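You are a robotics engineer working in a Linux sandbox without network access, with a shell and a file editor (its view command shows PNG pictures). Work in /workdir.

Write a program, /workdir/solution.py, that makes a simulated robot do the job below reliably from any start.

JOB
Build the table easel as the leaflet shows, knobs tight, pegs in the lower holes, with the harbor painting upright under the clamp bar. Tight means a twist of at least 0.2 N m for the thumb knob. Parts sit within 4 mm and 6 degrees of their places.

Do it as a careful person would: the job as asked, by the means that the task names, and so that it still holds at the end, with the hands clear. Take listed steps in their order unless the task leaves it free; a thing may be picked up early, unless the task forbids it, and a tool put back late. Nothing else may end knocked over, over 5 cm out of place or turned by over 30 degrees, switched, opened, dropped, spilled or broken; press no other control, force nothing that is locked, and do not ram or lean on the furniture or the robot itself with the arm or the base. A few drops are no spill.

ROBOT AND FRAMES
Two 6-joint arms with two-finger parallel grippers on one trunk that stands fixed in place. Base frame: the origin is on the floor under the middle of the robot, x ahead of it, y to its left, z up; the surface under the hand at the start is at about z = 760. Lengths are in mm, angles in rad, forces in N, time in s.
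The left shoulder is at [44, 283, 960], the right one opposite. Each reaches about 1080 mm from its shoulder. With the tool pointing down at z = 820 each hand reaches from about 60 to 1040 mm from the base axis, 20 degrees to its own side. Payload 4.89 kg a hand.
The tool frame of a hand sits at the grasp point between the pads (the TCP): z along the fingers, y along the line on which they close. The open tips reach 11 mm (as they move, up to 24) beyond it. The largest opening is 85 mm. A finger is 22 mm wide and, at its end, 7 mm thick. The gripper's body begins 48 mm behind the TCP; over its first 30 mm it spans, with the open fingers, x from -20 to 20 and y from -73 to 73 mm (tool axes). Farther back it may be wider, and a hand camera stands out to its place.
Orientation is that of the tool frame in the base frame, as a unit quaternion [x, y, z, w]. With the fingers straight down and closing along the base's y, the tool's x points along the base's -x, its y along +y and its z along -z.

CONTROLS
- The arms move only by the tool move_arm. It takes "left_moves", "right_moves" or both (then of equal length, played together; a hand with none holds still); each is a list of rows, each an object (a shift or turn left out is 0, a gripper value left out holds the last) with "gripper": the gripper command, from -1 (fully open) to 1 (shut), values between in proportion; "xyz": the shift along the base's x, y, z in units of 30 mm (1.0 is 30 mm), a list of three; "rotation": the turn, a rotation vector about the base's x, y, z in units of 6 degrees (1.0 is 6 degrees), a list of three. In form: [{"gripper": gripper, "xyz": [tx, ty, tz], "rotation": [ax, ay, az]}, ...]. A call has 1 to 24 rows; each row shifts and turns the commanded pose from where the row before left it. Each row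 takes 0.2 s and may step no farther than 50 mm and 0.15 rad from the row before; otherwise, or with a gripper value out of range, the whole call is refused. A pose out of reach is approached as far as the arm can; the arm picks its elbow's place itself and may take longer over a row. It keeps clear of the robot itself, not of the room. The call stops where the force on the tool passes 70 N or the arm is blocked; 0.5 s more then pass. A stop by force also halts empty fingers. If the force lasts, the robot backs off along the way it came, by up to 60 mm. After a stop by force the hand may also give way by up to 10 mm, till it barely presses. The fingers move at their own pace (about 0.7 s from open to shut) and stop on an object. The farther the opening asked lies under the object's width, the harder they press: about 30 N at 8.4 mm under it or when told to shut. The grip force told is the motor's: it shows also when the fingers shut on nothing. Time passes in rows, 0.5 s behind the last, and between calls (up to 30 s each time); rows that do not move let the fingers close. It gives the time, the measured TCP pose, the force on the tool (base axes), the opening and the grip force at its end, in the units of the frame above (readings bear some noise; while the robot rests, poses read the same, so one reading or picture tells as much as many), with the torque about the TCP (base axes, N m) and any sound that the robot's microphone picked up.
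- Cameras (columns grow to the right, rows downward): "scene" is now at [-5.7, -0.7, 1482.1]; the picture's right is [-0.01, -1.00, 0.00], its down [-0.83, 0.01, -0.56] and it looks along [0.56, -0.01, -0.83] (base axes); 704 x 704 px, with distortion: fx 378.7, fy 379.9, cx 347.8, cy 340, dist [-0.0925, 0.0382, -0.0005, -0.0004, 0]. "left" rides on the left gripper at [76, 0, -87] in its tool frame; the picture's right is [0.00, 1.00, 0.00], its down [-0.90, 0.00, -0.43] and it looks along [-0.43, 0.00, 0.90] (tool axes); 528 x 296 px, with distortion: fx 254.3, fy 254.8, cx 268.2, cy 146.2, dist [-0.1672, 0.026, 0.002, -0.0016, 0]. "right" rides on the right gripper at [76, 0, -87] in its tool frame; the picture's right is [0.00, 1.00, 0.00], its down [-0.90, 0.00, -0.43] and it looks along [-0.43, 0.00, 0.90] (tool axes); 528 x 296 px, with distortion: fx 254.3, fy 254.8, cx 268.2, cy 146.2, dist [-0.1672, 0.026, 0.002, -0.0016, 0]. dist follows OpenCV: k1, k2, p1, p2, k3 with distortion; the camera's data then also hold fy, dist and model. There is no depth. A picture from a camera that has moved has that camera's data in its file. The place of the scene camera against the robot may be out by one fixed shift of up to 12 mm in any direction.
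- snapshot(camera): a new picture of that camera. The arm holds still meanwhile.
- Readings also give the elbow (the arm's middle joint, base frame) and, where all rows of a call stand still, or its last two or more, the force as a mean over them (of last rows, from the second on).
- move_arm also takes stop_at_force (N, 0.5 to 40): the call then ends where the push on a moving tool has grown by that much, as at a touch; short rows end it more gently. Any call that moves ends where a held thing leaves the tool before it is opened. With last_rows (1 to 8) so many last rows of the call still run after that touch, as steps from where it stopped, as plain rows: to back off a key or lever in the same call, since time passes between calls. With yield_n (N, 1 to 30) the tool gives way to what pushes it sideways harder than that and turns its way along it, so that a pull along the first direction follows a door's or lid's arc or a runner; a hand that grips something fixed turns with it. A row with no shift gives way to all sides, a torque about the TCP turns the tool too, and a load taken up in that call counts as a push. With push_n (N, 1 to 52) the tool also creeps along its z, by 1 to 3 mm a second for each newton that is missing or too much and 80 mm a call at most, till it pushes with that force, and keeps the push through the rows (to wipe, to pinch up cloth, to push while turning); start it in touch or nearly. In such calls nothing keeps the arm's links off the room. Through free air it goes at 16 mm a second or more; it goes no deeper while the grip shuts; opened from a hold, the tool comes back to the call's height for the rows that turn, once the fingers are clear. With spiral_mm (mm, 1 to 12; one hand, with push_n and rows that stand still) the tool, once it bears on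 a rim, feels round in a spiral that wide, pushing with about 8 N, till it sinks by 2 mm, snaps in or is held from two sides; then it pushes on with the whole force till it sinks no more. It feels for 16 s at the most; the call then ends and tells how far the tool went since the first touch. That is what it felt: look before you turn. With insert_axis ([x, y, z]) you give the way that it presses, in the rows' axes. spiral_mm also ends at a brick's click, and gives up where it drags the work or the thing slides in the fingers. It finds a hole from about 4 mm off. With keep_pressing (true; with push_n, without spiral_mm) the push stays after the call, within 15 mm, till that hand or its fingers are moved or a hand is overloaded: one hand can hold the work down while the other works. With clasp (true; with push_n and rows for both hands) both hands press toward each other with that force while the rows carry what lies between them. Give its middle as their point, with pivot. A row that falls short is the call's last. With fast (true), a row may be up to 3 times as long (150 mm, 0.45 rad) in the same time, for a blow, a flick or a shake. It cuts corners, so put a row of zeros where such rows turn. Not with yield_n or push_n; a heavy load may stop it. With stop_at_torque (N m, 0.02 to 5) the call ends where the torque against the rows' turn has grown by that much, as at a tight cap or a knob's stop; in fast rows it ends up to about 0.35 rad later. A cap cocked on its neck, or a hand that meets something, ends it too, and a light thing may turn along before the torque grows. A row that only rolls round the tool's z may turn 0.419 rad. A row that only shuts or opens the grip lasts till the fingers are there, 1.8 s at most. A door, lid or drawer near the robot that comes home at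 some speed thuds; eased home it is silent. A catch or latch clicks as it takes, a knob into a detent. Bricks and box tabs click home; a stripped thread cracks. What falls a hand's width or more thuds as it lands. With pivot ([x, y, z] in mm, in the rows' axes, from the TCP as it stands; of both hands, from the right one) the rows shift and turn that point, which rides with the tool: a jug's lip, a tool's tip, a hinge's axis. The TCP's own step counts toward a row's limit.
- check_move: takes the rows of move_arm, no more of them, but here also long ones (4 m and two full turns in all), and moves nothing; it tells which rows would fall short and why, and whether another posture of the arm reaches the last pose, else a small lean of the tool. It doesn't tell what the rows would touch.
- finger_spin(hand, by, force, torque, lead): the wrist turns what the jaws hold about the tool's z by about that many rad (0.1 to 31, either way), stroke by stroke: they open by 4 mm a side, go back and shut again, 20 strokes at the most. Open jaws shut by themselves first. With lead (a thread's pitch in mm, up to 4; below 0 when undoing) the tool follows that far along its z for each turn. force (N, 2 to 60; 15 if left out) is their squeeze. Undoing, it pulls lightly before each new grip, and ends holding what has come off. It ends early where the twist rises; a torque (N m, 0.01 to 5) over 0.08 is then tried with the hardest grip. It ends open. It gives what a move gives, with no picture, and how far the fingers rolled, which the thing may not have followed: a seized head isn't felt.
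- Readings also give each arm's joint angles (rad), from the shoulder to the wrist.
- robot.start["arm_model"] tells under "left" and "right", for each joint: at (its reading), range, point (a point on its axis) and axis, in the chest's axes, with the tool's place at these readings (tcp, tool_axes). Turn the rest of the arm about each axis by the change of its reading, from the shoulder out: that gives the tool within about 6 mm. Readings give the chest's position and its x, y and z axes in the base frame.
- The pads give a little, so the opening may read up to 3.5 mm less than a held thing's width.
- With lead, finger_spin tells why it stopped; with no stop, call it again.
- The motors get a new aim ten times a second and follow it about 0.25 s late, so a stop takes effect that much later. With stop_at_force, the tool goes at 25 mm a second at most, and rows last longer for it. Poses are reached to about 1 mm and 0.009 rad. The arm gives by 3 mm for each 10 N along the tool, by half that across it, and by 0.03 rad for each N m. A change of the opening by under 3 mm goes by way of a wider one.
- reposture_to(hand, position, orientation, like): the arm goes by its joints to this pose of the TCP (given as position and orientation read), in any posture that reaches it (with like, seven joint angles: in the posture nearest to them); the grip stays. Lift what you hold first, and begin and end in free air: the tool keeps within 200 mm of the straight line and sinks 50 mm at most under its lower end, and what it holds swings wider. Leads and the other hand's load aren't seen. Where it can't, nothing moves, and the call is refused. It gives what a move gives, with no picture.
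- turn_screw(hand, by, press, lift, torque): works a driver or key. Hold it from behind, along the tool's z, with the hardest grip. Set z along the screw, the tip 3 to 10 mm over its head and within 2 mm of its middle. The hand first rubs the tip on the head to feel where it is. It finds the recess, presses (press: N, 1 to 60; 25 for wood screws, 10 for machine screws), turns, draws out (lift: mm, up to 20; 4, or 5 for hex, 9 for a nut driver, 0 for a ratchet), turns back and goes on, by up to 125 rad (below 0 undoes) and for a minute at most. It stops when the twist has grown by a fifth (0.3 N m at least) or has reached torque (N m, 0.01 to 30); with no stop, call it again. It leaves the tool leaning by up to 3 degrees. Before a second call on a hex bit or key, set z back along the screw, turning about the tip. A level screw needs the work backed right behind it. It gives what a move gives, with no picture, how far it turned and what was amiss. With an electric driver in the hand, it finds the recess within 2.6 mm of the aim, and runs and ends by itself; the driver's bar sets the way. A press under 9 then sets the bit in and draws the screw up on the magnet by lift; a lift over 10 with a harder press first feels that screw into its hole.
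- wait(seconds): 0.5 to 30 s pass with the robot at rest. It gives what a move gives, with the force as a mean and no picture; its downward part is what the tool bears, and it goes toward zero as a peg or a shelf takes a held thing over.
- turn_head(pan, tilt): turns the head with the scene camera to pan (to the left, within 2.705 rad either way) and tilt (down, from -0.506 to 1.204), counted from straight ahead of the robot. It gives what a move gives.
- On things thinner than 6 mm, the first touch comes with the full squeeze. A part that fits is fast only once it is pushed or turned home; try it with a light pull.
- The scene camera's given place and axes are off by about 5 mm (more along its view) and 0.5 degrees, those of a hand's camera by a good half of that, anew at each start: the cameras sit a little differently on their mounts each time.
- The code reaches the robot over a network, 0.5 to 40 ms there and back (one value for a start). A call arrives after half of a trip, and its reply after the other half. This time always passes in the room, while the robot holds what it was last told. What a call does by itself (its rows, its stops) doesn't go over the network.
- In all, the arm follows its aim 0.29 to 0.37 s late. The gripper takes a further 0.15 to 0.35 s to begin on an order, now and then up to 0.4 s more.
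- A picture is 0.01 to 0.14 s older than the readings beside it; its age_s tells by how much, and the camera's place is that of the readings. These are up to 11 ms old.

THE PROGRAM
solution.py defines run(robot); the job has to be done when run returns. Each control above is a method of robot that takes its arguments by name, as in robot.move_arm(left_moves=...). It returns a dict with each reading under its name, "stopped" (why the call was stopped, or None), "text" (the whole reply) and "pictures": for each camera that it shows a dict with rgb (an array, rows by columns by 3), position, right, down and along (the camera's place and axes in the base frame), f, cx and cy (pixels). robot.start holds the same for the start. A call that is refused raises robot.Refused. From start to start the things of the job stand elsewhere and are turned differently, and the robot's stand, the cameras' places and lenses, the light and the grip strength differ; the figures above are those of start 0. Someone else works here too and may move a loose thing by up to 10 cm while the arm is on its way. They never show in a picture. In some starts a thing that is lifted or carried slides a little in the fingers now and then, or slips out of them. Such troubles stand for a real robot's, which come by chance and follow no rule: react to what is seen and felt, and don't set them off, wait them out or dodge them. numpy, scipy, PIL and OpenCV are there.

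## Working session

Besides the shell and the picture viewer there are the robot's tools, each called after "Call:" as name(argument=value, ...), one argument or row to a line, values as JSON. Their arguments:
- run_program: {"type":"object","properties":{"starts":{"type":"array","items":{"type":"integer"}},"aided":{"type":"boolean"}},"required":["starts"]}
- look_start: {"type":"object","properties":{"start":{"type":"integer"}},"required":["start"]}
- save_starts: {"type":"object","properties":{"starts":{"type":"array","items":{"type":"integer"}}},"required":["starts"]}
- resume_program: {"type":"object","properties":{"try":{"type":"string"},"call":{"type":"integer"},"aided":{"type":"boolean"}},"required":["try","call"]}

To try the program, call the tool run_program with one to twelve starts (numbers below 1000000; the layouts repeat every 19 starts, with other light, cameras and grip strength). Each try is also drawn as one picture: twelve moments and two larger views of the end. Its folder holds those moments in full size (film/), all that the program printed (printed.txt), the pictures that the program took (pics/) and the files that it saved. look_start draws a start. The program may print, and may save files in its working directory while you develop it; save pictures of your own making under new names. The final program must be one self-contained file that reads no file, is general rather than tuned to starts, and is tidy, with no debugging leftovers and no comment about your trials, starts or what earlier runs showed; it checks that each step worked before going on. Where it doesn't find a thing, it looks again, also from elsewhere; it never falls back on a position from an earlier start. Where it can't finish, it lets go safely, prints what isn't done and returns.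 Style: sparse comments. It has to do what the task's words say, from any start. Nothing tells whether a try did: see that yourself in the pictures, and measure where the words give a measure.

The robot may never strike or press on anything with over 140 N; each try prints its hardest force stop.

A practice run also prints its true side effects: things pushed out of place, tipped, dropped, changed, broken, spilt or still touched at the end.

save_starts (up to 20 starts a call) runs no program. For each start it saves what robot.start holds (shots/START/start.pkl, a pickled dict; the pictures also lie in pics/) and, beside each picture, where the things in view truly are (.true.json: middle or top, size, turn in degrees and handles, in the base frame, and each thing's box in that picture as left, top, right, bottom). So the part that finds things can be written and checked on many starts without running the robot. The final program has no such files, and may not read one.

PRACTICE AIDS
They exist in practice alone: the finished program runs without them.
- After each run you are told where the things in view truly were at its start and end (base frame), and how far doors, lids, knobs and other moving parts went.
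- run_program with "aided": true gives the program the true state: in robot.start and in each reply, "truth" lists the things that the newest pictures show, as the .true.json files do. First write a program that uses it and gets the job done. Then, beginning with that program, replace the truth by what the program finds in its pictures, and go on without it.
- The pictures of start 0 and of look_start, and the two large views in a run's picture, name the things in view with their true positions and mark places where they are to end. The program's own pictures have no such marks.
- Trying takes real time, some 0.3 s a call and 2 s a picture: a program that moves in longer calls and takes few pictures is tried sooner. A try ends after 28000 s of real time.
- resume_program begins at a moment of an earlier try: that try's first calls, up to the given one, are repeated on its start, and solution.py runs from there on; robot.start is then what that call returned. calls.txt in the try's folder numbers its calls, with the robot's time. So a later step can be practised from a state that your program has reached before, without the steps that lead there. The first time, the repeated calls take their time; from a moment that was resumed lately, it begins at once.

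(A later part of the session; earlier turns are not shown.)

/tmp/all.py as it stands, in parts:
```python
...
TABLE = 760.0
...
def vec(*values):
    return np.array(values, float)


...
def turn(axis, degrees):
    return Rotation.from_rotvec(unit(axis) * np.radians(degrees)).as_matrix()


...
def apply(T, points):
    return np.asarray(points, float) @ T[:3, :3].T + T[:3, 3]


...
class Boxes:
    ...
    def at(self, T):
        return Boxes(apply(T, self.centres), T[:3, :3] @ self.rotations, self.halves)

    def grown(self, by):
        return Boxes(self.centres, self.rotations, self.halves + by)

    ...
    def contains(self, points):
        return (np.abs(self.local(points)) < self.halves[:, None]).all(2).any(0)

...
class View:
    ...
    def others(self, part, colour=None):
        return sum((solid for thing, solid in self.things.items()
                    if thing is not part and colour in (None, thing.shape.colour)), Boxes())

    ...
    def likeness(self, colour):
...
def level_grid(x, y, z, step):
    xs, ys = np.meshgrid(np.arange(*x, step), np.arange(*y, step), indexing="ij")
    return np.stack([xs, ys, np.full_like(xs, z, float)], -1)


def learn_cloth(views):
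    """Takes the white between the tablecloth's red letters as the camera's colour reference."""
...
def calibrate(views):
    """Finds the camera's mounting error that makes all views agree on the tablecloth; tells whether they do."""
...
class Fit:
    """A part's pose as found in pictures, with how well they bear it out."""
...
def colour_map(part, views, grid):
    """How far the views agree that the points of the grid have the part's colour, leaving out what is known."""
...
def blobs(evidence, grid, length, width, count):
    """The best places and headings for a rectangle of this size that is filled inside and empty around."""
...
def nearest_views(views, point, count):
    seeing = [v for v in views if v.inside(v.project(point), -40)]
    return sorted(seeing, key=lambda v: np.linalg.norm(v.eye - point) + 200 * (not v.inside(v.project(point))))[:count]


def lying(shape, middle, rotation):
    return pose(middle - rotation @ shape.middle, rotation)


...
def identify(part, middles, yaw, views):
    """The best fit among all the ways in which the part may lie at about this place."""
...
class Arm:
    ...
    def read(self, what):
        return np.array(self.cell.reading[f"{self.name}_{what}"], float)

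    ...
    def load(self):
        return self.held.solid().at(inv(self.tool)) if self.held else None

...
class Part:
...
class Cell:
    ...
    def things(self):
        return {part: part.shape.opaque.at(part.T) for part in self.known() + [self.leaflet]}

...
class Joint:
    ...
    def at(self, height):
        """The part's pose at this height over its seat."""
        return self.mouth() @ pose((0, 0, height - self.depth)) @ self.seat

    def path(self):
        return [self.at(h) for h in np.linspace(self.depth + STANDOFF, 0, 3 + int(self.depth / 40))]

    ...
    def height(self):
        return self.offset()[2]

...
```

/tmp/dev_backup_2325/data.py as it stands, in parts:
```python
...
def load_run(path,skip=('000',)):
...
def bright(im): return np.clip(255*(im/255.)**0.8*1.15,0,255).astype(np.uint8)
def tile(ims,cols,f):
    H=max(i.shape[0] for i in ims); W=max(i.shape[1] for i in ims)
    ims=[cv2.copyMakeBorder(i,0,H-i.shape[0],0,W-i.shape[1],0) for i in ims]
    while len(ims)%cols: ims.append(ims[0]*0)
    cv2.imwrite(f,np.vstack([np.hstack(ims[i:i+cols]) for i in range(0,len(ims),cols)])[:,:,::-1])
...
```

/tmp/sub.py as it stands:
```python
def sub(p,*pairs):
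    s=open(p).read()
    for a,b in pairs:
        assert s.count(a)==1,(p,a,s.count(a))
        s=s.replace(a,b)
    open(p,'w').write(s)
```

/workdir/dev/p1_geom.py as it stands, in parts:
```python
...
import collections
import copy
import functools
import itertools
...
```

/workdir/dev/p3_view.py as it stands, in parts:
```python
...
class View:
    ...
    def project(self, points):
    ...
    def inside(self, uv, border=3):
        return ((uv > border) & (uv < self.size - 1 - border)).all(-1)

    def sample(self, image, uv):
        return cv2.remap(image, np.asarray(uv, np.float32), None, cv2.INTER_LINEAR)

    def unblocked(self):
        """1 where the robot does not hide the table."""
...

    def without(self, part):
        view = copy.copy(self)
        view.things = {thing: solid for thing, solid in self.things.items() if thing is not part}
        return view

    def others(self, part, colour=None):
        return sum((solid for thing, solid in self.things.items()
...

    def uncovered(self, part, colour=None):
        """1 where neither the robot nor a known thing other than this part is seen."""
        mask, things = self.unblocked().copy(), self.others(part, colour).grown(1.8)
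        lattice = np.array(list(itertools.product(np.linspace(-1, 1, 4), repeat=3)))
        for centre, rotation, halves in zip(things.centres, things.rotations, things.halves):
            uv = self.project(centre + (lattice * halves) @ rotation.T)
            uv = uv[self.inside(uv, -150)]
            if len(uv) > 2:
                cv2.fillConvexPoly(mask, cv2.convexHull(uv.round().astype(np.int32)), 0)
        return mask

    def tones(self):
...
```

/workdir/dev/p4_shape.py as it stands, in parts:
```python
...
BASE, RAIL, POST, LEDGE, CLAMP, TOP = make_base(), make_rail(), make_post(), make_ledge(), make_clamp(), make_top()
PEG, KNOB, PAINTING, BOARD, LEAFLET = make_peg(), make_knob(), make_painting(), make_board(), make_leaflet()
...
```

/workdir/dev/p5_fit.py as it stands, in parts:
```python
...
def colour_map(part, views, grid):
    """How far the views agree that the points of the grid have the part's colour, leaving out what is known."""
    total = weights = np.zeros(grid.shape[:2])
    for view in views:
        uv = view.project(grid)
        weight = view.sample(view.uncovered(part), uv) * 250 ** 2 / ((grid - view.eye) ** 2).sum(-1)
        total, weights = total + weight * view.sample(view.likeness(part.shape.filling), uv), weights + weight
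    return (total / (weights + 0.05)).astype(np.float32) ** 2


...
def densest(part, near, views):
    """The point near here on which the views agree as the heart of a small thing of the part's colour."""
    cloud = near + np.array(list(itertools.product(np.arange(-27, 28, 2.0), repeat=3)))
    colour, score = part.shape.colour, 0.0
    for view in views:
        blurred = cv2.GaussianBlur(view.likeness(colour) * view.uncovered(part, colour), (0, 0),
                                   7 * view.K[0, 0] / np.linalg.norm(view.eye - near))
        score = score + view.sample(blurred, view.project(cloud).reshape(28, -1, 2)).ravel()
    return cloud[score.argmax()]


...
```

```bash
cd /workdir; cat runs/015_start33/printed.txt | cut -c1-150; ls runs/015_start33/pics | grep -c png; cat dev/t_find.py; cat dev/fake.py | head -120; tail -22 runs/015_start27/printed.txt | cut -c1-150
```

```text
[48 102s] search base [  0.62   0.62 721.24 106.58 779.2 ]
[48 102s] search socket rail [  0.82   0.78 829.06 491.92 794.87]
[48 102s] search ledge [  0.78   0.61 744.11 433.33 787.05]
[48 102s] search post [  0.79   0.75 683.31 429.49 782.55]
[48 102s] search post [  0.78   0.76 629.35 425.83 782.75]
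[48 102s] search top rail [   0.78    0.76  592.47 -206.54  774.02]
[48 102s] search clamp bar [   0.75    0.7   838.41 -384.35  770.17]
[48 102s] search painting [   0.65    0.55  785.83 -149.03  780.82]
[48 102s] search peg [   0.75    0.7   670.7  -313.8   774.38]
[48 102s] search peg [   0.75    0.7   670.75 -263.66  774.48]
[48 102s] search knob [   0.74    0.67  802.34 -296.97  775.77]
[48 102s] search knob [   0.69    0.65  675.35 -101.83  776.45]
[48 102s] search board [  0.55   0.53 723.33 431.86 764.72]
[48 102s] search board None
[90 216s] search board None
[131 306s] search board None
Giving up: the board was not found.
[132 315s] == checkpoint trouble
Not in place: socket rail, ledge, post, post, top rail, clamp bar, painting, peg, peg, knob, knob.
[132 315s] cpu 143.73

40
import sys; sys.path.insert(0,'/workdir/dev')
from data import *
L=[('base',BASE),('socket rail',RAIL),('ledge',LEDGE),('easel post',POST),('easel post',POST),('top rail',TOP),('clamp bar',CLAMP),('painting',PAINTING),('peg',PEG),('peg',PEG),('thumb knob',KNOB),('thumb knob',KNOB),('board',BOARD),('board',BOARD)]
for s in list(map(int,sys.argv[1:])) or STARTS:
    if s: cams,vs,sc=load_cal(s)
    else:
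        cams,vs=load_run('runs/006_start0'); vs=vs[1:13]
        for c in('left','right'): w=[v for v in vs if v.cam==c]; learn_cloth(w); calibrate(w)
    tr=truth(s); out=[]
    for n,sh in L:
        p=Part(n,sh); f=search(p,vs,(400,1000),(-760,760))
        if f is None: out.append(n+' NONE'); continue
        for v in vs: v.things[p]=sh.opaque.at(f.T)
        m=apply(f.T,sh.middle); e=min(np.linalg.norm((np.array(x['centre'])-m)[:2]) for x in tr if n in x['name'])
        out.append('%s %.0f %.2f %.2f'%(n[-4:],e,f.support,f.weakest))
    print(s,' | '.join(out),flush=True)
import pickle,numpy as np,sys,copy
from scipy.spatial.transform import Rotation
class Fake:
    class Refused(Exception): pass
    def __init__(s,n,ns):
        s.start=pickle.load(open(f'/workdir/shots/{n}/start.pkl','rb')); s.r=dict(s.start); s.ns=ns; s.rows=0
        s.ch={h:ns['Chain'](s.start['arm_model'][h],np.array(s.start['chest position'])) for h in('left','right')}
    def move_arm(s,left_moves=None,right_moves=None,**k):
        s.r=dict(s.r)
        for h,rows in(('left',left_moves),('right',right_moves)):
            for row in rows or []:
                s.rows+=1
                d=np.array(row.get('xyz',[0,0,0]))*30; w=np.radians(np.array(row.get('rotation',[0,0,0]))*6)
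                assert np.linalg.norm(d)<=50 and np.linalg.norm(w)<=.15
                p=np.array(s.r[h+'_position'])+d; R=Rotation.from_rotvec(w)*Rotation.from_quat(s.r[h+'_orientation'])
                s.r[h+'_position']=p; s.r[h+'_orientation']=R.as_quat()
                q=s.ch[h].solve(s.ns['pose'](p,R.as_matrix())); s.r[h+'_joint angles']=np.insert(q,2,0)
                if 'gripper' in row: s.r[h+'_width']=max(0,42.5-43.2*row['gripper'])
        return s.r
    def __getattr__(s,n): return lambda **k: s.r
if __name__=='__main__':
    ns={}; exec(open('/workdir/solution.py').read(),ns); f=Fake(int(sys.argv[1]),ns); ns['run'](f); print(f.rows)
  File "solution.py", line 1802, in fetch
    cell.inspect(part)
  File "solution.py", line 1491, in inspect
    self.refind(part)
  File "solution.py", line 1477, in refind
    views += self.look(self.free_arm(place), [part], place, 320, 200, 4)
  File "solution.py", line 1419, in look
    if arm.travel_to_any(self.viewpoints(arm, parts, focus, distance, radius, eyes, normal=normal)):
  File "solution.py", line 1173, in travel_to_any
    self.follow(legs, goal)
  File "solution.py", line 1188, in follow
    stopped = self.play(poses[1:])
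  File "solution.py", line 1053, in play
    stopped = self.command(rows, **options)
  File "solution.py", line 1039, in command
    stopped = self.cell.call("move_arm", **{self.name + "_moves": rows}, **options)["stopped"]
  File "solution.py", line 2298, in call
    raise RuntimeError("dev time limit")
RuntimeError: dev time limit

[1380 3102s] cpu 477.13
```

```bash
cd /workdir; cat dev/data.py; cat dev/dry.py; cat dev/quick.py; ls runs/015_start33/pics | head -50 | tr '\n' ' '
```

```text
import sys,json,glob,pickle,time,os
G={}
src=''.join(open(f).read() for f in sorted(glob.glob('/workdir/dev/p[0-9]_*.py')))
open('/tmp/all.py','w').write(src)
exec(compile(src,'/tmp/all.py','exec'),globals())
def picture(f):
    d=json.load(open(f[:-4]+'.json')); d['rgb']=cv2.imread(f)[:,:,::-1].copy(); return d
def load_run(path,skip=('000',)):
    cams={c:Camera() for c in ('left','right','scene')}; vs=[]
    for f in sorted(glob.glob(path+'/pics/*.png')):
        n,c=f.split('/')[-1][:-4].split('_')
        if n in skip: continue
        v=View(picture(f),cams[c],Boxes(),{}); v.name=n; v.cam=c
        if c!='scene': v.blockers=(pads(85)+linkage(85)).at(v.given@inv(MOUNT)).grown(1.5)
        vs.append(v)
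    return cams,vs
def truth(s):
    out={}
    for c in ['scene','left','right']:
        for t in json.load(open(f'/workdir/shots/{s%19}/pics/000_{c}.true.json'))['things']: out[(t['name'],tuple(t['centre']))]=t
    return list(out.values())
def bright(im): return np.clip(255*(im/255.)**0.8*1.15,0,255).astype(np.uint8)
def tile(ims,cols,f):
    H=max(i.shape[0] for i in ims); W=max(i.shape[1] for i in ims)
    ims=[cv2.copyMakeBorder(i,0,H-i.shape[0],0,W-i.shape[1],0) for i in ims]
    while len(ims)%cols: ims.append(ims[0]*0)
    cv2.imwrite(f,np.vstack([np.hstack(ims[i:i+cols]) for i in range(0,len(ims),cols)])[:,:,::-1])
STARTS=[1,4,6,7,11,12,13,14,16,17,18]
def overlay(v,items,sc=4,pad=25,crop=True,reach=2.5):
    im=cv2.resize(bright(v.rgb),None,fx=sc,fy=sc,interpolation=cv2.INTER_CUBIC); U=[]
    for part,T in items:
        e=edge_evidence(part,T,v,reach)
        if e is None: continue
        uv=(v.project(apply(T,e[0]))+.5)*sc-.5; U.append(uv)
        m=(e[4]*np.exp(-.5*(e[3]/np.maximum(1,.6/e[2])[:,None])**2)).max(1)
        for p,k,r in zip(uv,m,e[5]): cv2.circle(im,tuple(np.round(p*16).astype(int)),max(14,int(4.5*sc)),((0,255,0) if r else (0,255,255)) if k>.4 else ((255,0,255) if r else (0,0,255)),-1,cv2.LINE_AA,4)
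    if U and crop:
        U=np.vstack(U); a=np.maximum(U.min(0)-pad,0).astype(int); b=(U.max(0)+pad).astype(int); im=im[a[1]:b[1],a[0]:b[0]]
    return np.ascontiguousarray(im[::-1,::-1])
def load_cal(s):
    cams,vs=load_run(f'/workdir/runs/005_start{s}'); cal=pickle.load(open('/workdir/dev/cal005.pkl','rb'))
    for c in('left','right'): cams[c].cloth,cams[c].correction=cal[s,c]
    return cams,[v for v in vs if v.cam!='scene'],[v for v in vs if v.cam=='scene'][0]
np.set_printoptions(precision=2,suppress=True,linewidth=200)
exec(open('/workdir/dev/off.py').read())
W=pickle.load(open('/workdir/dev/worlds.pkl','rb'))
class Fit:
    good,refuted,merit,length,support,proof=True,False,1,100,1,.4
    def __init__(s,part,start,*a,**k): s.T=start
def identify(part,*a): return Fit(part,part.T)
_log=log
def log(*a):
    if a[0] in VERBOSE: _log(*a)
VERBOSE=('plan',) if 'v' in sys.argv else ()
def checkpoint(*a): pass
def snap(c,*arms):
    c.robot.rows+=3+3*len(arms)
    return [types.SimpleNamespace(eye=(a.tool@MOUNT)[:3,3]) for a in arms]
Cell.snap=snap
_pinch=pinch
def pinch(arm,part,grasp): arm.want=grasp.width; return _pinch(arm,part,grasp)
def scoop(arm,part,grasp):
    arm.glide(part.T@grasp.scoop); arm.open_to(4); arm.slide(75*Z); arm.held,arm.held_width,arm.grip=part,4,inv(grasp.T); return True
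def shut(a): a.open_to(a.want); return a.want
Arm.shut=shut
def drive(j,a): a.slide(-j.mouth()[:3,2]*j.height(),3.); return True
def right_way_up(T,v): return T
def catch_thread(j,a): return True
def screw(c,j,a):
    a.other.park(); drive(j,a); a.held=None; a.open_to(40); a.slide(40*Z); return True
_slide=Arm.slide
def slide(a,shift,*x,**k):
    if np.allclose(shift,-54*Z): shift=-45*Z; print('   set down',a.held.name,a.held.middle.round())
    return _slide(a,shift,*x,**k)
Arm.slide=slide
_tta=Arm.travel_to_any
def tta(a,goals):
    t=time.time(); r=_tta(a,goals)
    if not r or time.time()-t>8: print('   travel',a.name,r,len(goals),round(time.time()-t),traceback.extract_stack()[-2].name,traceback.extract_stack()[-3].name)
    return r
Arm.travel_to_any=tta
_ho=hand_over
def hand_over(c,g,*a):
    r=_ho(c,g,*a); print('   handover',r.held.name,r.held.middle.round()); return r
STATE=None; GO_ON=False
def world(n):
    f=Fake(n,globals()); c=Cell(f); w=W[n]
    for p,T in zip(c.parts,w): p.T=T
    c.leaflet.T=w[-1]; c.unknown=Boxes()
    B=sorted([level(T,BOARD,TABLE) for T in w[12:14]],key=lambda T:np.linalg.norm(T[:3,3]-c.painting.middle))
    for T,r in zip(B,(KNOB_BOARD_RESTS,POST_BOARD_RESTS)): c.fixtures+=(BOARD.solid+r).at(T); c.boards.append(T)
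    for a in c.arms.values(): a.park()
    return c
if __name__=='__main__':
  for n in [int(x) for x in sys.argv[1:] if x.isdigit()] or W:
    c=world(n); t=time.time(); COUNT[0]=0
    try:
        for j in joints(c):
            if j.part is c.posts[0]: face_front(c)
            mount(c,j)
        review(c,joints(c))
        for a in c.arms.values(): a.park()
        print(n,'ok rows',c.robot.rows,'calls',COUNT[0],'cpu',round(time.time()-t),flush=True)
    except Exception:
        print(n,'FAILED at',j.part.name,traceback.format_exc()[-500:],flush=True)
__name__='quick'
exec(open('/workdir/dev/dry.py').read())
def upto(n,k):
    c=world(n); J=joints(c)
    for j in J[:k]:
        if j.part is c.posts[0]: turn_base(c)
        j.part.T=j.at(0); j.part.placed=True; j.owner.carried.append(j.part)
    if J[k].part is c.posts[0]: turn_base(c)
    return c,J[k]
def turn_base(c):
    base, home = c.base, apply(c.leaflet.T, (0, -165, 0))
    rotations = [turn(Z, yaw) @ c.leaflet.T[:3, :3] for yaw in (0, -10, 10)]
    if angle_of(base.T[:3, :3].T @ rotations[0]) < 25 and np.linalg.norm(base.middle - home) < 90: return
    base.move(next(free_places(c, base, rotations, home, 8)))
def why(c,arm,tool,width,without):
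    q=arm.chain.solve(tool)
    if q is None: return 'no ik'
    obs={'table':box((380, 1500), (-1000, 1000), (TABLE - 100, TABLE)),'fix':c.fixtures,'leaf':LEAFLET.solid.grown(4).at(c.leaflet.T),
      'behind':box((-900, 900), (55, 700), (0, 28)).at(c.leaflet.T),'far':box((-900, 900), (190, 700), (0, 400)).at(c.leaflet.T)}
    for i,p in enumerate(c.known(without)): obs[p.name+str(i)]=p.shape.solid.at(p.T)
    up,fo,w1,w2=arm.links(q); out=['margin %.2f'%arm.chain.margin(q),'self %.0f'%HOUSING.at(tool).distance(fo+up)]
    for n,b,lim in (('pads',pads(round(width)).at(tool),2),('link',linkage(round(width)).at(tool),6),('hous',HOUSING.at(tool),6),('fore',fo,16),('w1',w1,16),('w2',w2,16)):
        for k,o in obs.items():
            d=b.distance(o)
            if d<lim: out.append('%s-%s %.1f'%(n,k,d))
    return ' | '.join(out)
000_left.json 000_left.png 000_right.json 000_right.png 000_scene.json 000_scene.png 008_scene.json 008_scene.png 012_left.json 012_left.png 016_left.json 016_left.png 020_left.json 020_left.png 025_left.json 025_left.png 030_left.json 030_left.png 034_left.json 034_left.png 039_right.json 039_right.png 043_right.json 043_right.png 047_right.json 047_right.png 052_right.json 052_right.png 057_right.json 057_right.png 061_right.json 061_right.png 067_left.json 067_left.png 070_left.json 070_left.png 074_left.json 074_left.png 079_left.json 079_left.png 084_left.json 084_left.png 087_left.json 087_left.png 092_right.json 092_right.png 096_right.json 096_right.png 099_right.json 099_right.png 
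```

```bash
cd /workdir; export OMP_NUM_THREADS=1; cat > /tmp/t33.py <<'E'
import sys; sys.path.insert(0,'/workdir/dev')
from data import *
cams,vs=load_run('runs/015_start33'); vs=vs[1:13]
for c in('left','right'): w=[v for v in vs if v.cam==c]; learn_cloth(w); print(calibrate(w),cams[c].cloth)
L=[BASE,RAIL,LEDGE,POST,POST,TOP,CLAMP,PAINTING,PEG,PEG,KNOB,KNOB]
W=pickle.load(open('dev/worlds.pkl','rb'))[14]
for sh,T in zip(L,W):
    p=Part('x',sh)
    for v in vs: v.things[p]=sh.opaque.at(T)
b=Part('board',BOARD)
grid=level_grid((500,1000),(-500,700),TABLE+12,2.0)
m=colour_map(b,vs,grid)
print(blobs(m,grid,280,235,3), [T[:3,3] for T in W[12:14]])
ims=[np.hstack([bright(v.rgb),np.dstack([v.likeness('grey')*255]*3).astype(np.uint8)])[::-1,::-1] for v in (vs[6],vs[7],vs[9],vs[1])]
tile(ims+[cv2.resize(np.dstack([m*255]*3).astype(np.uint8)[::-1,::-1],None,fx=1.2,fy=1.2)],1,'/tmp/m.png')
E
python /tmp/t33.py
```

```text
True [-0.01 -0.17]
True [-0.06 -0.15]
[(np.float64(0.5739365220069885), array([ 724., -200.,  772.]), np.float64(92.0)), (np.float64(0.38939353823661804), array([714., 432., 772.]), np.float64(96.0))] [array([ 728.42, -198.21,  759.86]), array([722.84, 432.3 , 760.91])]
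```

View /tmp/m.png

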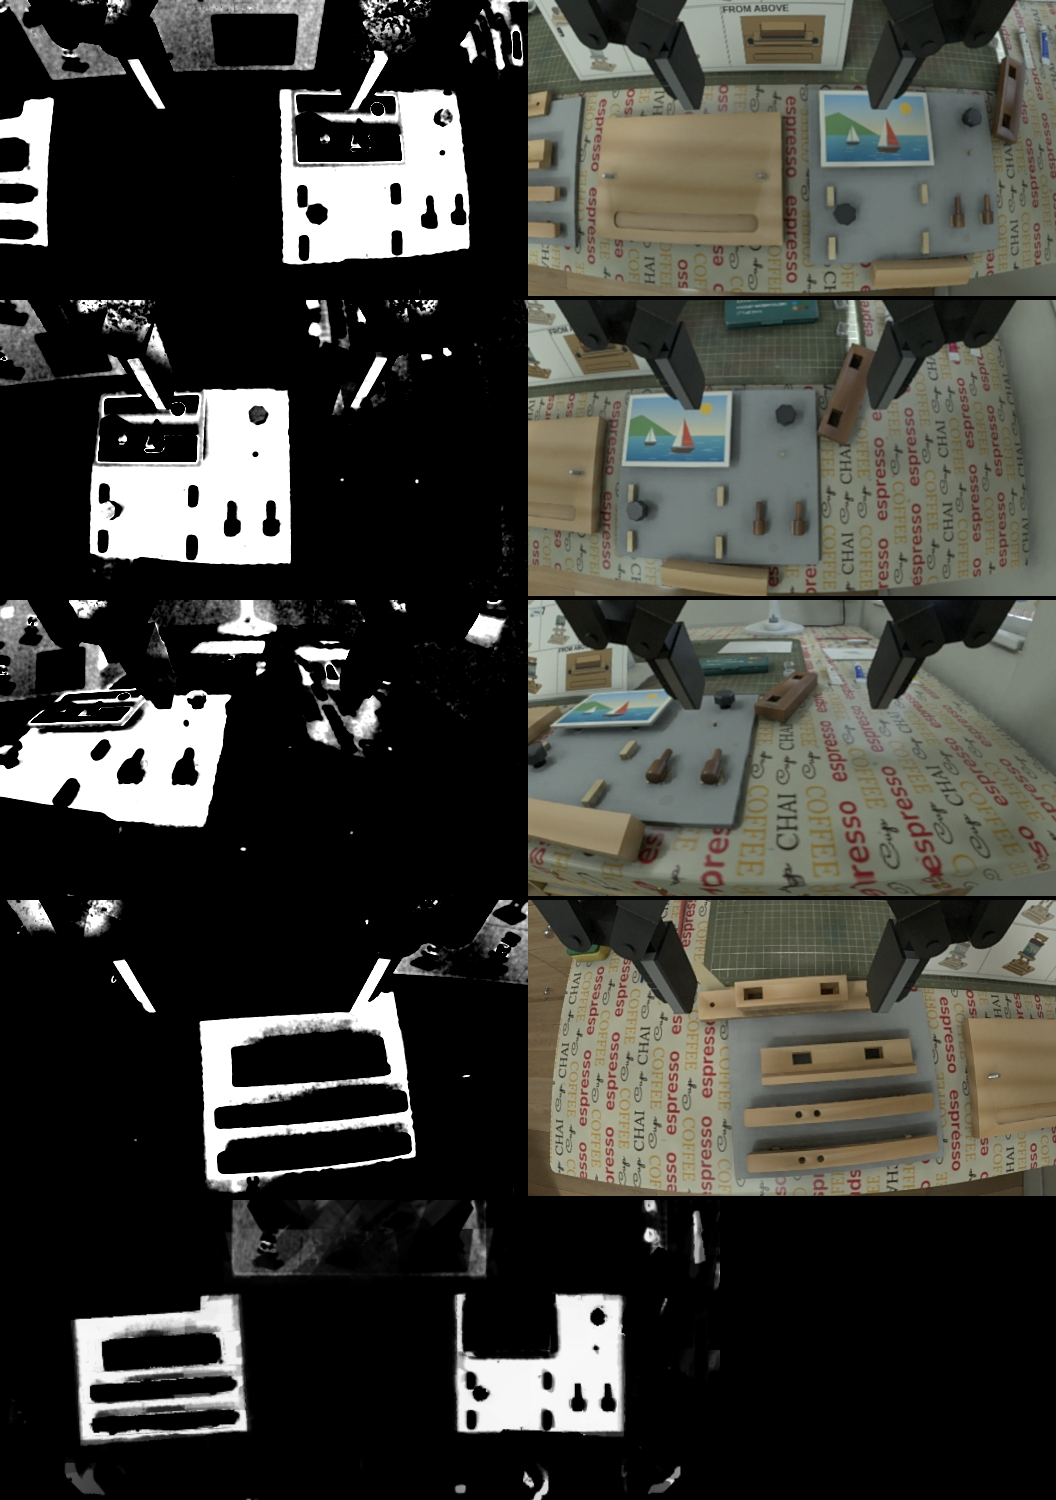

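```bash
cd /workdir; export OMP_NUM_THREADS=1; cat >> /tmp/t33.py <<'E'
for score,place,yaw in blobs(m,grid,280,235,3):
    for lift in (2,14):
        T=lying(BOARD,vec(*place[:2],TABLE+lift+4),turn(Z,yaw))
        w=nearest_views(vs,place,6)
        f=Fit(b,T,w,(10,10,10,12,12,12),(10,5,3))
        pts=apply(f.T,BOARD.points)
        print(place,lift,f.support,f.weakest,f.merit,f.T[:3,3],f.T[:3,2],np.mean(pts[:,2]<TABLE-4),np.mean(w[0].others(b).grown(-4).contains(pts)))
    f=identify(b,[vec(*place[:2],TABLE+l+4) for l in (2,14)],yaw,vs); print(f.support,f.weakest,f.merit,f.T[:3,3],f.T[:3,2])
E
python /tmp/t33.py
```

```text
True [-0.01 -0.17]
True [-0.06 -0.15]
[(np.float64(0.5739365220069885), array([ 724., -200.,  772.]), np.float64(92.0)), (np.float64(0.38939353823661804), array([714., 432., 772.]), np.float64(96.0))] [array([ 728.42, -198.21,  759.86]), array([722.84, 432.3 , 760.91])]
[ 724. -200.  772.] 2 0.566156229638924 0.48851655956307627 688.0856368344869 [ 728.63 -198.58  758.75] [0.03 0.02 1.  ] 0.15441176470588236 0.0
[ 724. -200.  772.] 14 0.5645616281089756 0.4803898469284861 680.850633689206 [ 728.6  -198.57  758.7 ] [0.03 0.02 1.  ] 0.15808823529411764 0.0
0.0 0.4797830051286539 -86.49202886727267 [ 728.67 -198.62  758.7 ] [0.03 0.02 1.  ]
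[714. 432. 772.] 2 0.5549936261854278 0.5499207348220764 655.7263799456897 [723.22 431.85 760.84] [0.02 0.   1.  ] 0.0 0.0
[714. 432. 772.] 14 0.5563670966105214 0.5500678865843306 659.2318624619952 [723.22 431.87 760.83] [0.02 0.   1.  ] 0.0 0.0
0.5557185581834826 0.5518951554421595 657.4639062910458 [723.23 431.88 760.84] [0.02 0.   1.  ]
```

```bash
cd /workdir; pip list 2>/dev/null | grep -i "mujoco\|bullet\|numba\|opencv\|scipy\|numpy\|trimesh"; grep -n "refind" runs/01[35]*/printed.txt | grep -v None | cut -c1-170; ls runs/015_start27/pics | grep png | sort -n | tail -6; python - <<'E'
import cv2,numpy as np,glob
fs=sorted(glob.glob('runs/015_start27/pics/*.png'),key=lambda f:int(f.split('/')[-1].split('_')[0]))[-4:]
ims=[cv2.resize(cv2.imread(f),None,fx=1.8,fy=1.8,interpolation=cv2.INTER_CUBIC)[::-1,::-1] for f in fs]
cv2.imwrite('/tmp/m.png',np.vstack([np.hstack(ims[:2]),np.hstack(ims[2:])]))
E
```

```text
runs/013_start32/printed.txt:66:[224 576s] refind knob sup 0.60 weak 0.59 len 464 d=[ 15.5 -94.3  25.1] r=[-178.2    8.7   -2.5]
runs/013_start32/printed.txt:298:[876 1933s] refind top rail sup 0.72 weak 0.67 len 1157 d=[ 0.1  1.3 11.5] r=[-0.1 -0.1 87.9]
runs/013_start35/printed.txt:66:[203 415s] refind knob sup 0.67 weak 0.60 len 398 d=[22.9  1.1 35.8] r=[ 40.8 -60.1 -64. ]
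runs/013_start35/printed.txt:120:[382 946s] refind knob sup 0.37 weak 0.28 len 481 d=[-62.5  48.8  24.3] r=[117.6 105.7  31.6]
runs/013_start35/printed.txt:134:[498 1235s] refind knob sup 0.40 weak 0.34 len 444 d=[-55.9  62.2   4.2] r=[106.7 102.7  40.7]
runs/013_start35/printed.txt:142:[592 1450s] refind knob sup 0.37 weak 0.33 len 233 d=[-227.8 -171.1   38. ] r=[   3.  -154.   -76.2]
runs/015_start27/printed.txt:390:    self.refind(part)
runs/015_start27/printed.txt:391:  File "solution.py", line 1477, in refind
runs/015_start31/printed.txt:262:[711 1694s] refind clamp bar sup 0.67 weak 0.63 len 1508 d=[-9.4 32.7 34.5] r=[ 75.4 -58.6 -58.4]
runs/015_start31/printed.txt:316:[892 2132s] refind top rail sup 0.70 weak 0.69 len 891 d=[-53.3 -34.1  20.4] r=[73.3 30.9 54.4]
runs/015_start37/printed.txt:179:[536 1369s] refind peg sup 0.76 weak 0.63 len 419 d=[108.5  93.4  -8. ] r=[  2.    0.7 -68.3]
runs/015_start37/printed.txt:245:[736 1773s] refind ledge sup 0.81 weak 0.76 len 1514 d=[147.5  17.1  18.9] r=[ -48.  -166.7   17.5]
runs/015_start37/printed.txt:350:[1058 2448s] refind top rail sup 0.79 weak 0.78 len 1597 d=[62.1 -1.9 16.7] r=[125.6 127.4   1.9]
1407_left.png
1411_left.png
1434_left.png
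1438_left.png
1442_left.png
1445_left.png
```

View /tmp/m.png

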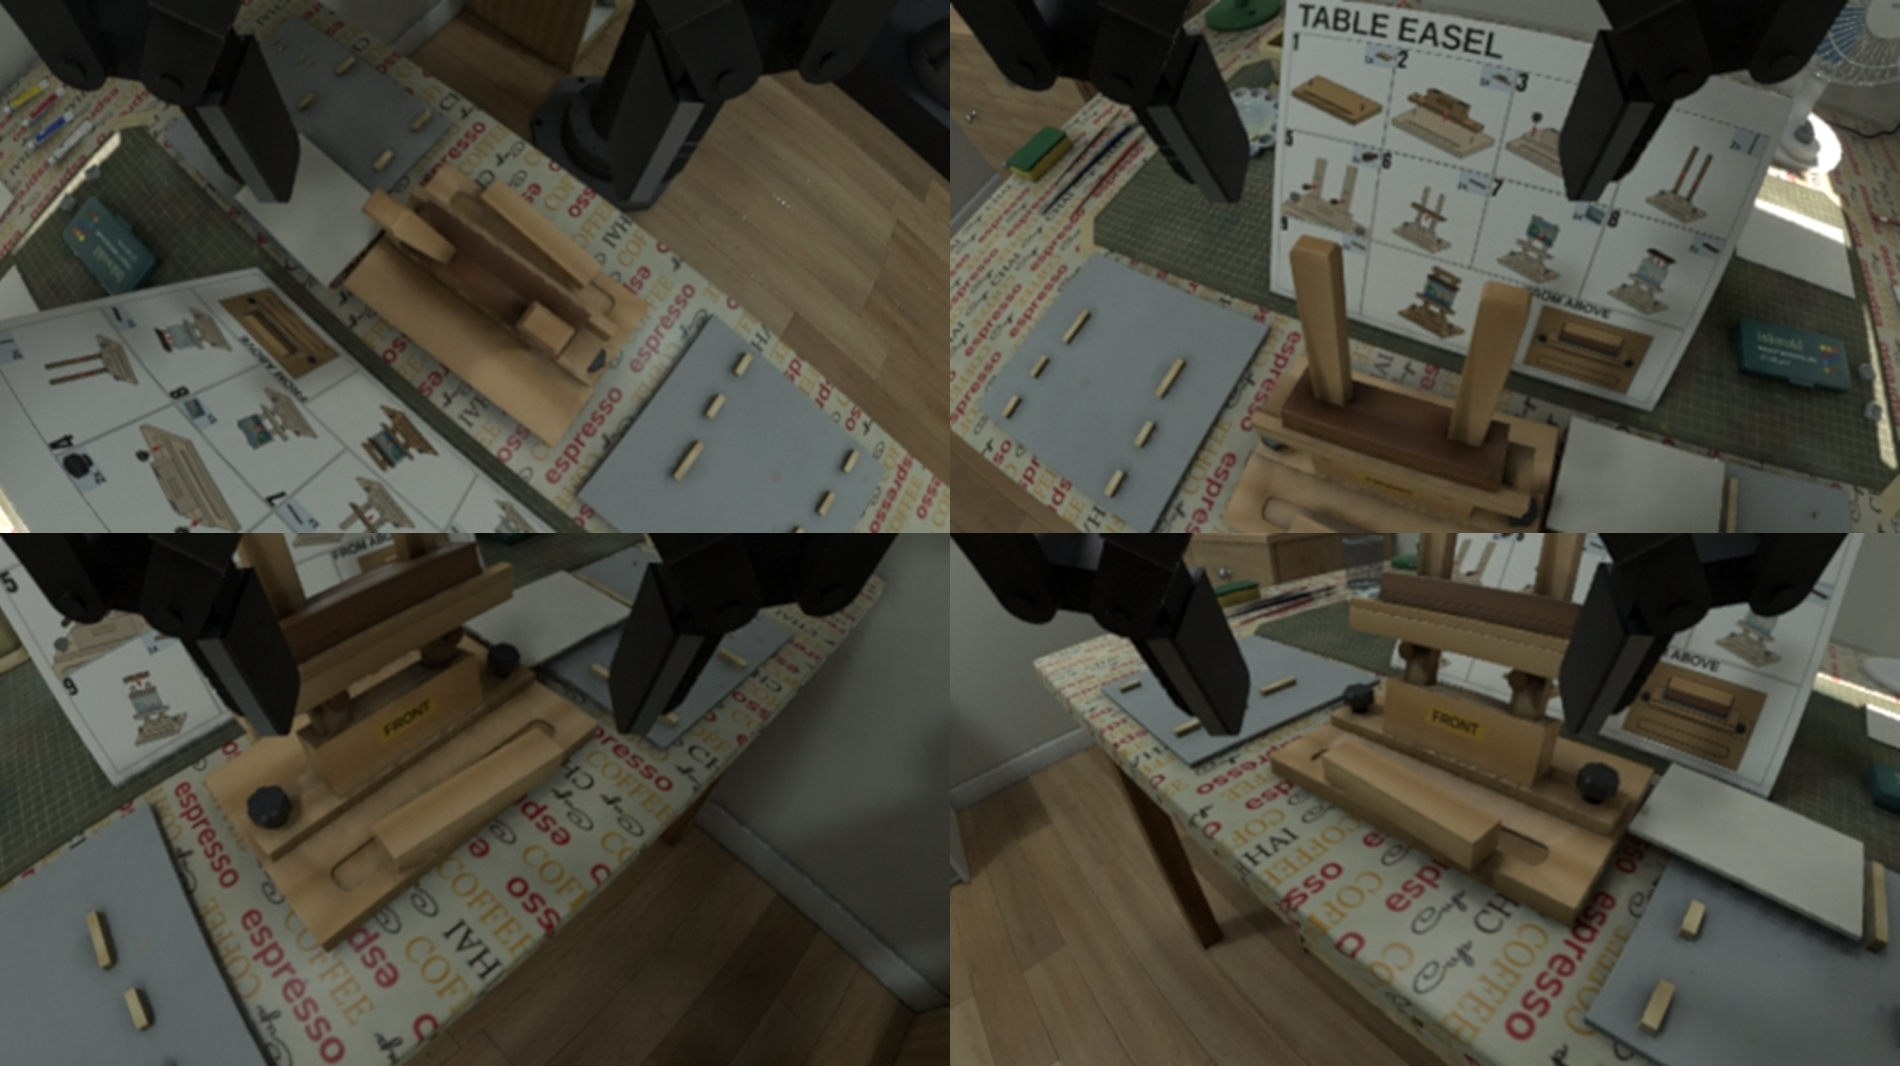

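```bash
cd /workdir; export OMP_NUM_THREADS=1; python -c "
import cv2; print(cv2.__version__, cv2.createLineSegmentDetector())"; cp -r dev /tmp/dev_0330
cat > /tmp/e1.py <<'E'
exec(open('dev/sub.py').read())
sub('dev/p3_view.py',
('''    def without(self, part):
        view = copy.copy(self)
        view.things = {thing: solid for thing, solid in self.things.items() if thing is not part}
        return view

''',''),
('''    def uncovered(self, part, colour=None):
        """1 where neither the robot nor a known thing other than this part is seen."""
        mask, things = self.unblocked().copy(), self.others(part, colour).grown(1.8)
        lattice = np.array(list(itertools.product(np.linspace(-1, 1, 4), repeat=3)))
        for centre, rotation, halves in zip(things.centres, things.rotations, things.halves):
            uv = self.project(centre + (lattice * halves) @ rotation.T)
            uv = uv[self.inside(uv, -150)]
            if len(uv) > 2:
                cv2.fillConvexPoly(mask, cv2.convexHull(uv.round().astype(np.int32)), 0)
        return mask
''','''    def uncovered(self, part, height):
        """0 where the robot is seen, a known thing of the part's colour, or any known thing over this height."""
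        mask, lattice = self.unblocked().copy(), np.array(list(itertools.product(np.linspace(-1, 1, 4), repeat=3)))
        for things, floor in ((self.others(part, part.shape.colour), 0), (self.others(part), height)):
            for centre, rotation, halves in zip(things.centres, things.rotations, things.halves + 1.8):
                points = centre + (lattice * halves) @ rotation.T
                uv = self.project(points)
                uv = uv[self.inside(uv, -150) & (points[:, 2] > floor)]
                if len(uv) > 2:
                    cv2.fillConvexPoly(mask, cv2.convexHull(uv.round().astype(np.int32)), 0)
        return mask
'''))
sub('dev/p1_geom.py',('import copy\n',''))
sub('dev/p5_fit.py',
('view.sample(view.uncovered(part), uv)','view.sample(view.uncovered(part, grid[0, 0, 2] - 2), uv)'),
('view.uncovered(part, colour), (0, 0)','view.uncovered(part, np.inf), (0, 0)'))
E
python /tmp/e1.py; cat dev/sub.py; grep -n "copy\.\|without(" dev/p*.py; cat dev/t_knob.py | head -40; ls runs/*/fit_*views*.pkl runs/*/fit_*refind*.pkl
```

```text
4.12.0 < cv2.LineSegmentDetector 0x7ff240d58c10>
def sub(p,*pairs):
    s=open(p).read()
    for a,b in pairs:
        assert s.count(a)==1,(p,a,s.count(a))
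        s=s.replace(a,b)
    open(p,'w').write(s)
dev/p7_cell.py:229:        on_base = [view.without(self.base) for view in views if self.base is not part and part.shape.filling != "wood"]
import sys; sys.path.insert(0,'/workdir/dev')
from data import *
import time
for s in list(map(int,sys.argv[1:])) or STARTS:
    cams,vs,sc=load_cal(s)
    tr=truth(s); out=[]; t=time.time()
    for n,sh in [('thumb knob',KNOB)]*3:
        p=Part(n,sh); f=search(p,vs,(400,1000),(-760,760))
        if f is None: out.append(n+' NONE'); continue
        for v in vs: v.things[p]=sh.opaque.at(f.T)
        m=apply(f.T,sh.middle); e=min(np.linalg.norm((np.array(x['centre'])-m)[:2]) for x in tr if n in x['name'])
        out.append('%.0f %.2f %.2f up %.2f merit %d'%(e,f.support,f.weakest,f.T[2,2],f.merit))
    print(s,' | '.join(out),round(time.time()-t),flush=True)
runs/012_start0/fit_0671_refind_9.pkl
runs/012_start0/fit_0774_refind_9.pkl
runs/012_start0/fit_0835_refind_9.pkl
runs/013_start32/fit_0224_refind_11.pkl
runs/013_start32/fit_0876_refind_5.pkl
runs/013_start35/fit_0203_refind_11.pkl
runs/013_start35/fit_0382_refind_10.pkl
runs/013_start35/fit_0498_refind_10.pkl
runs/013_start35/fit_0592_refind_10.pkl
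runs/015_start27/fit_0824_views_7.pkl
runs/015_start27/fit_0867_views_7.pkl
runs/015_start27/fit_0909_views_7.pkl
runs/015_start27/fit_0931_views_7.pkl
runs/015_start27/fit_0975_views_7.pkl
runs/015_start27/fit_1017_views_7.pkl
runs/015_start27/fit_1133_views_6.pkl
runs/015_start27/fit_1176_views_6.pkl
runs/015_start27/fit_1215_views_6.pkl
runs/015_start27/fit_1240_views_6.pkl
runs/015_start27/fit_1283_views_6.pkl
runs/015_start27/fit_1322_views_6.pkl
runs/015_start31/fit_0711_refind_6.pkl
runs/015_start31/fit_0711_views_6.pkl
runs/015_start31/fit_0892_refind_5.pkl
runs/015_start31/fit_0892_views_5.pkl
runs/015_start37/fit_0536_refind_8.pkl
runs/015_start37/fit_0536_views_8.pkl
runs/015_start37/fit_0736_refind_2.pkl
runs/015_start37/fit_0736_views_2.pkl
runs/015_start37/fit_1058_refind_5.pkl
runs/015_start37/fit_1058_views_5.pkl
```

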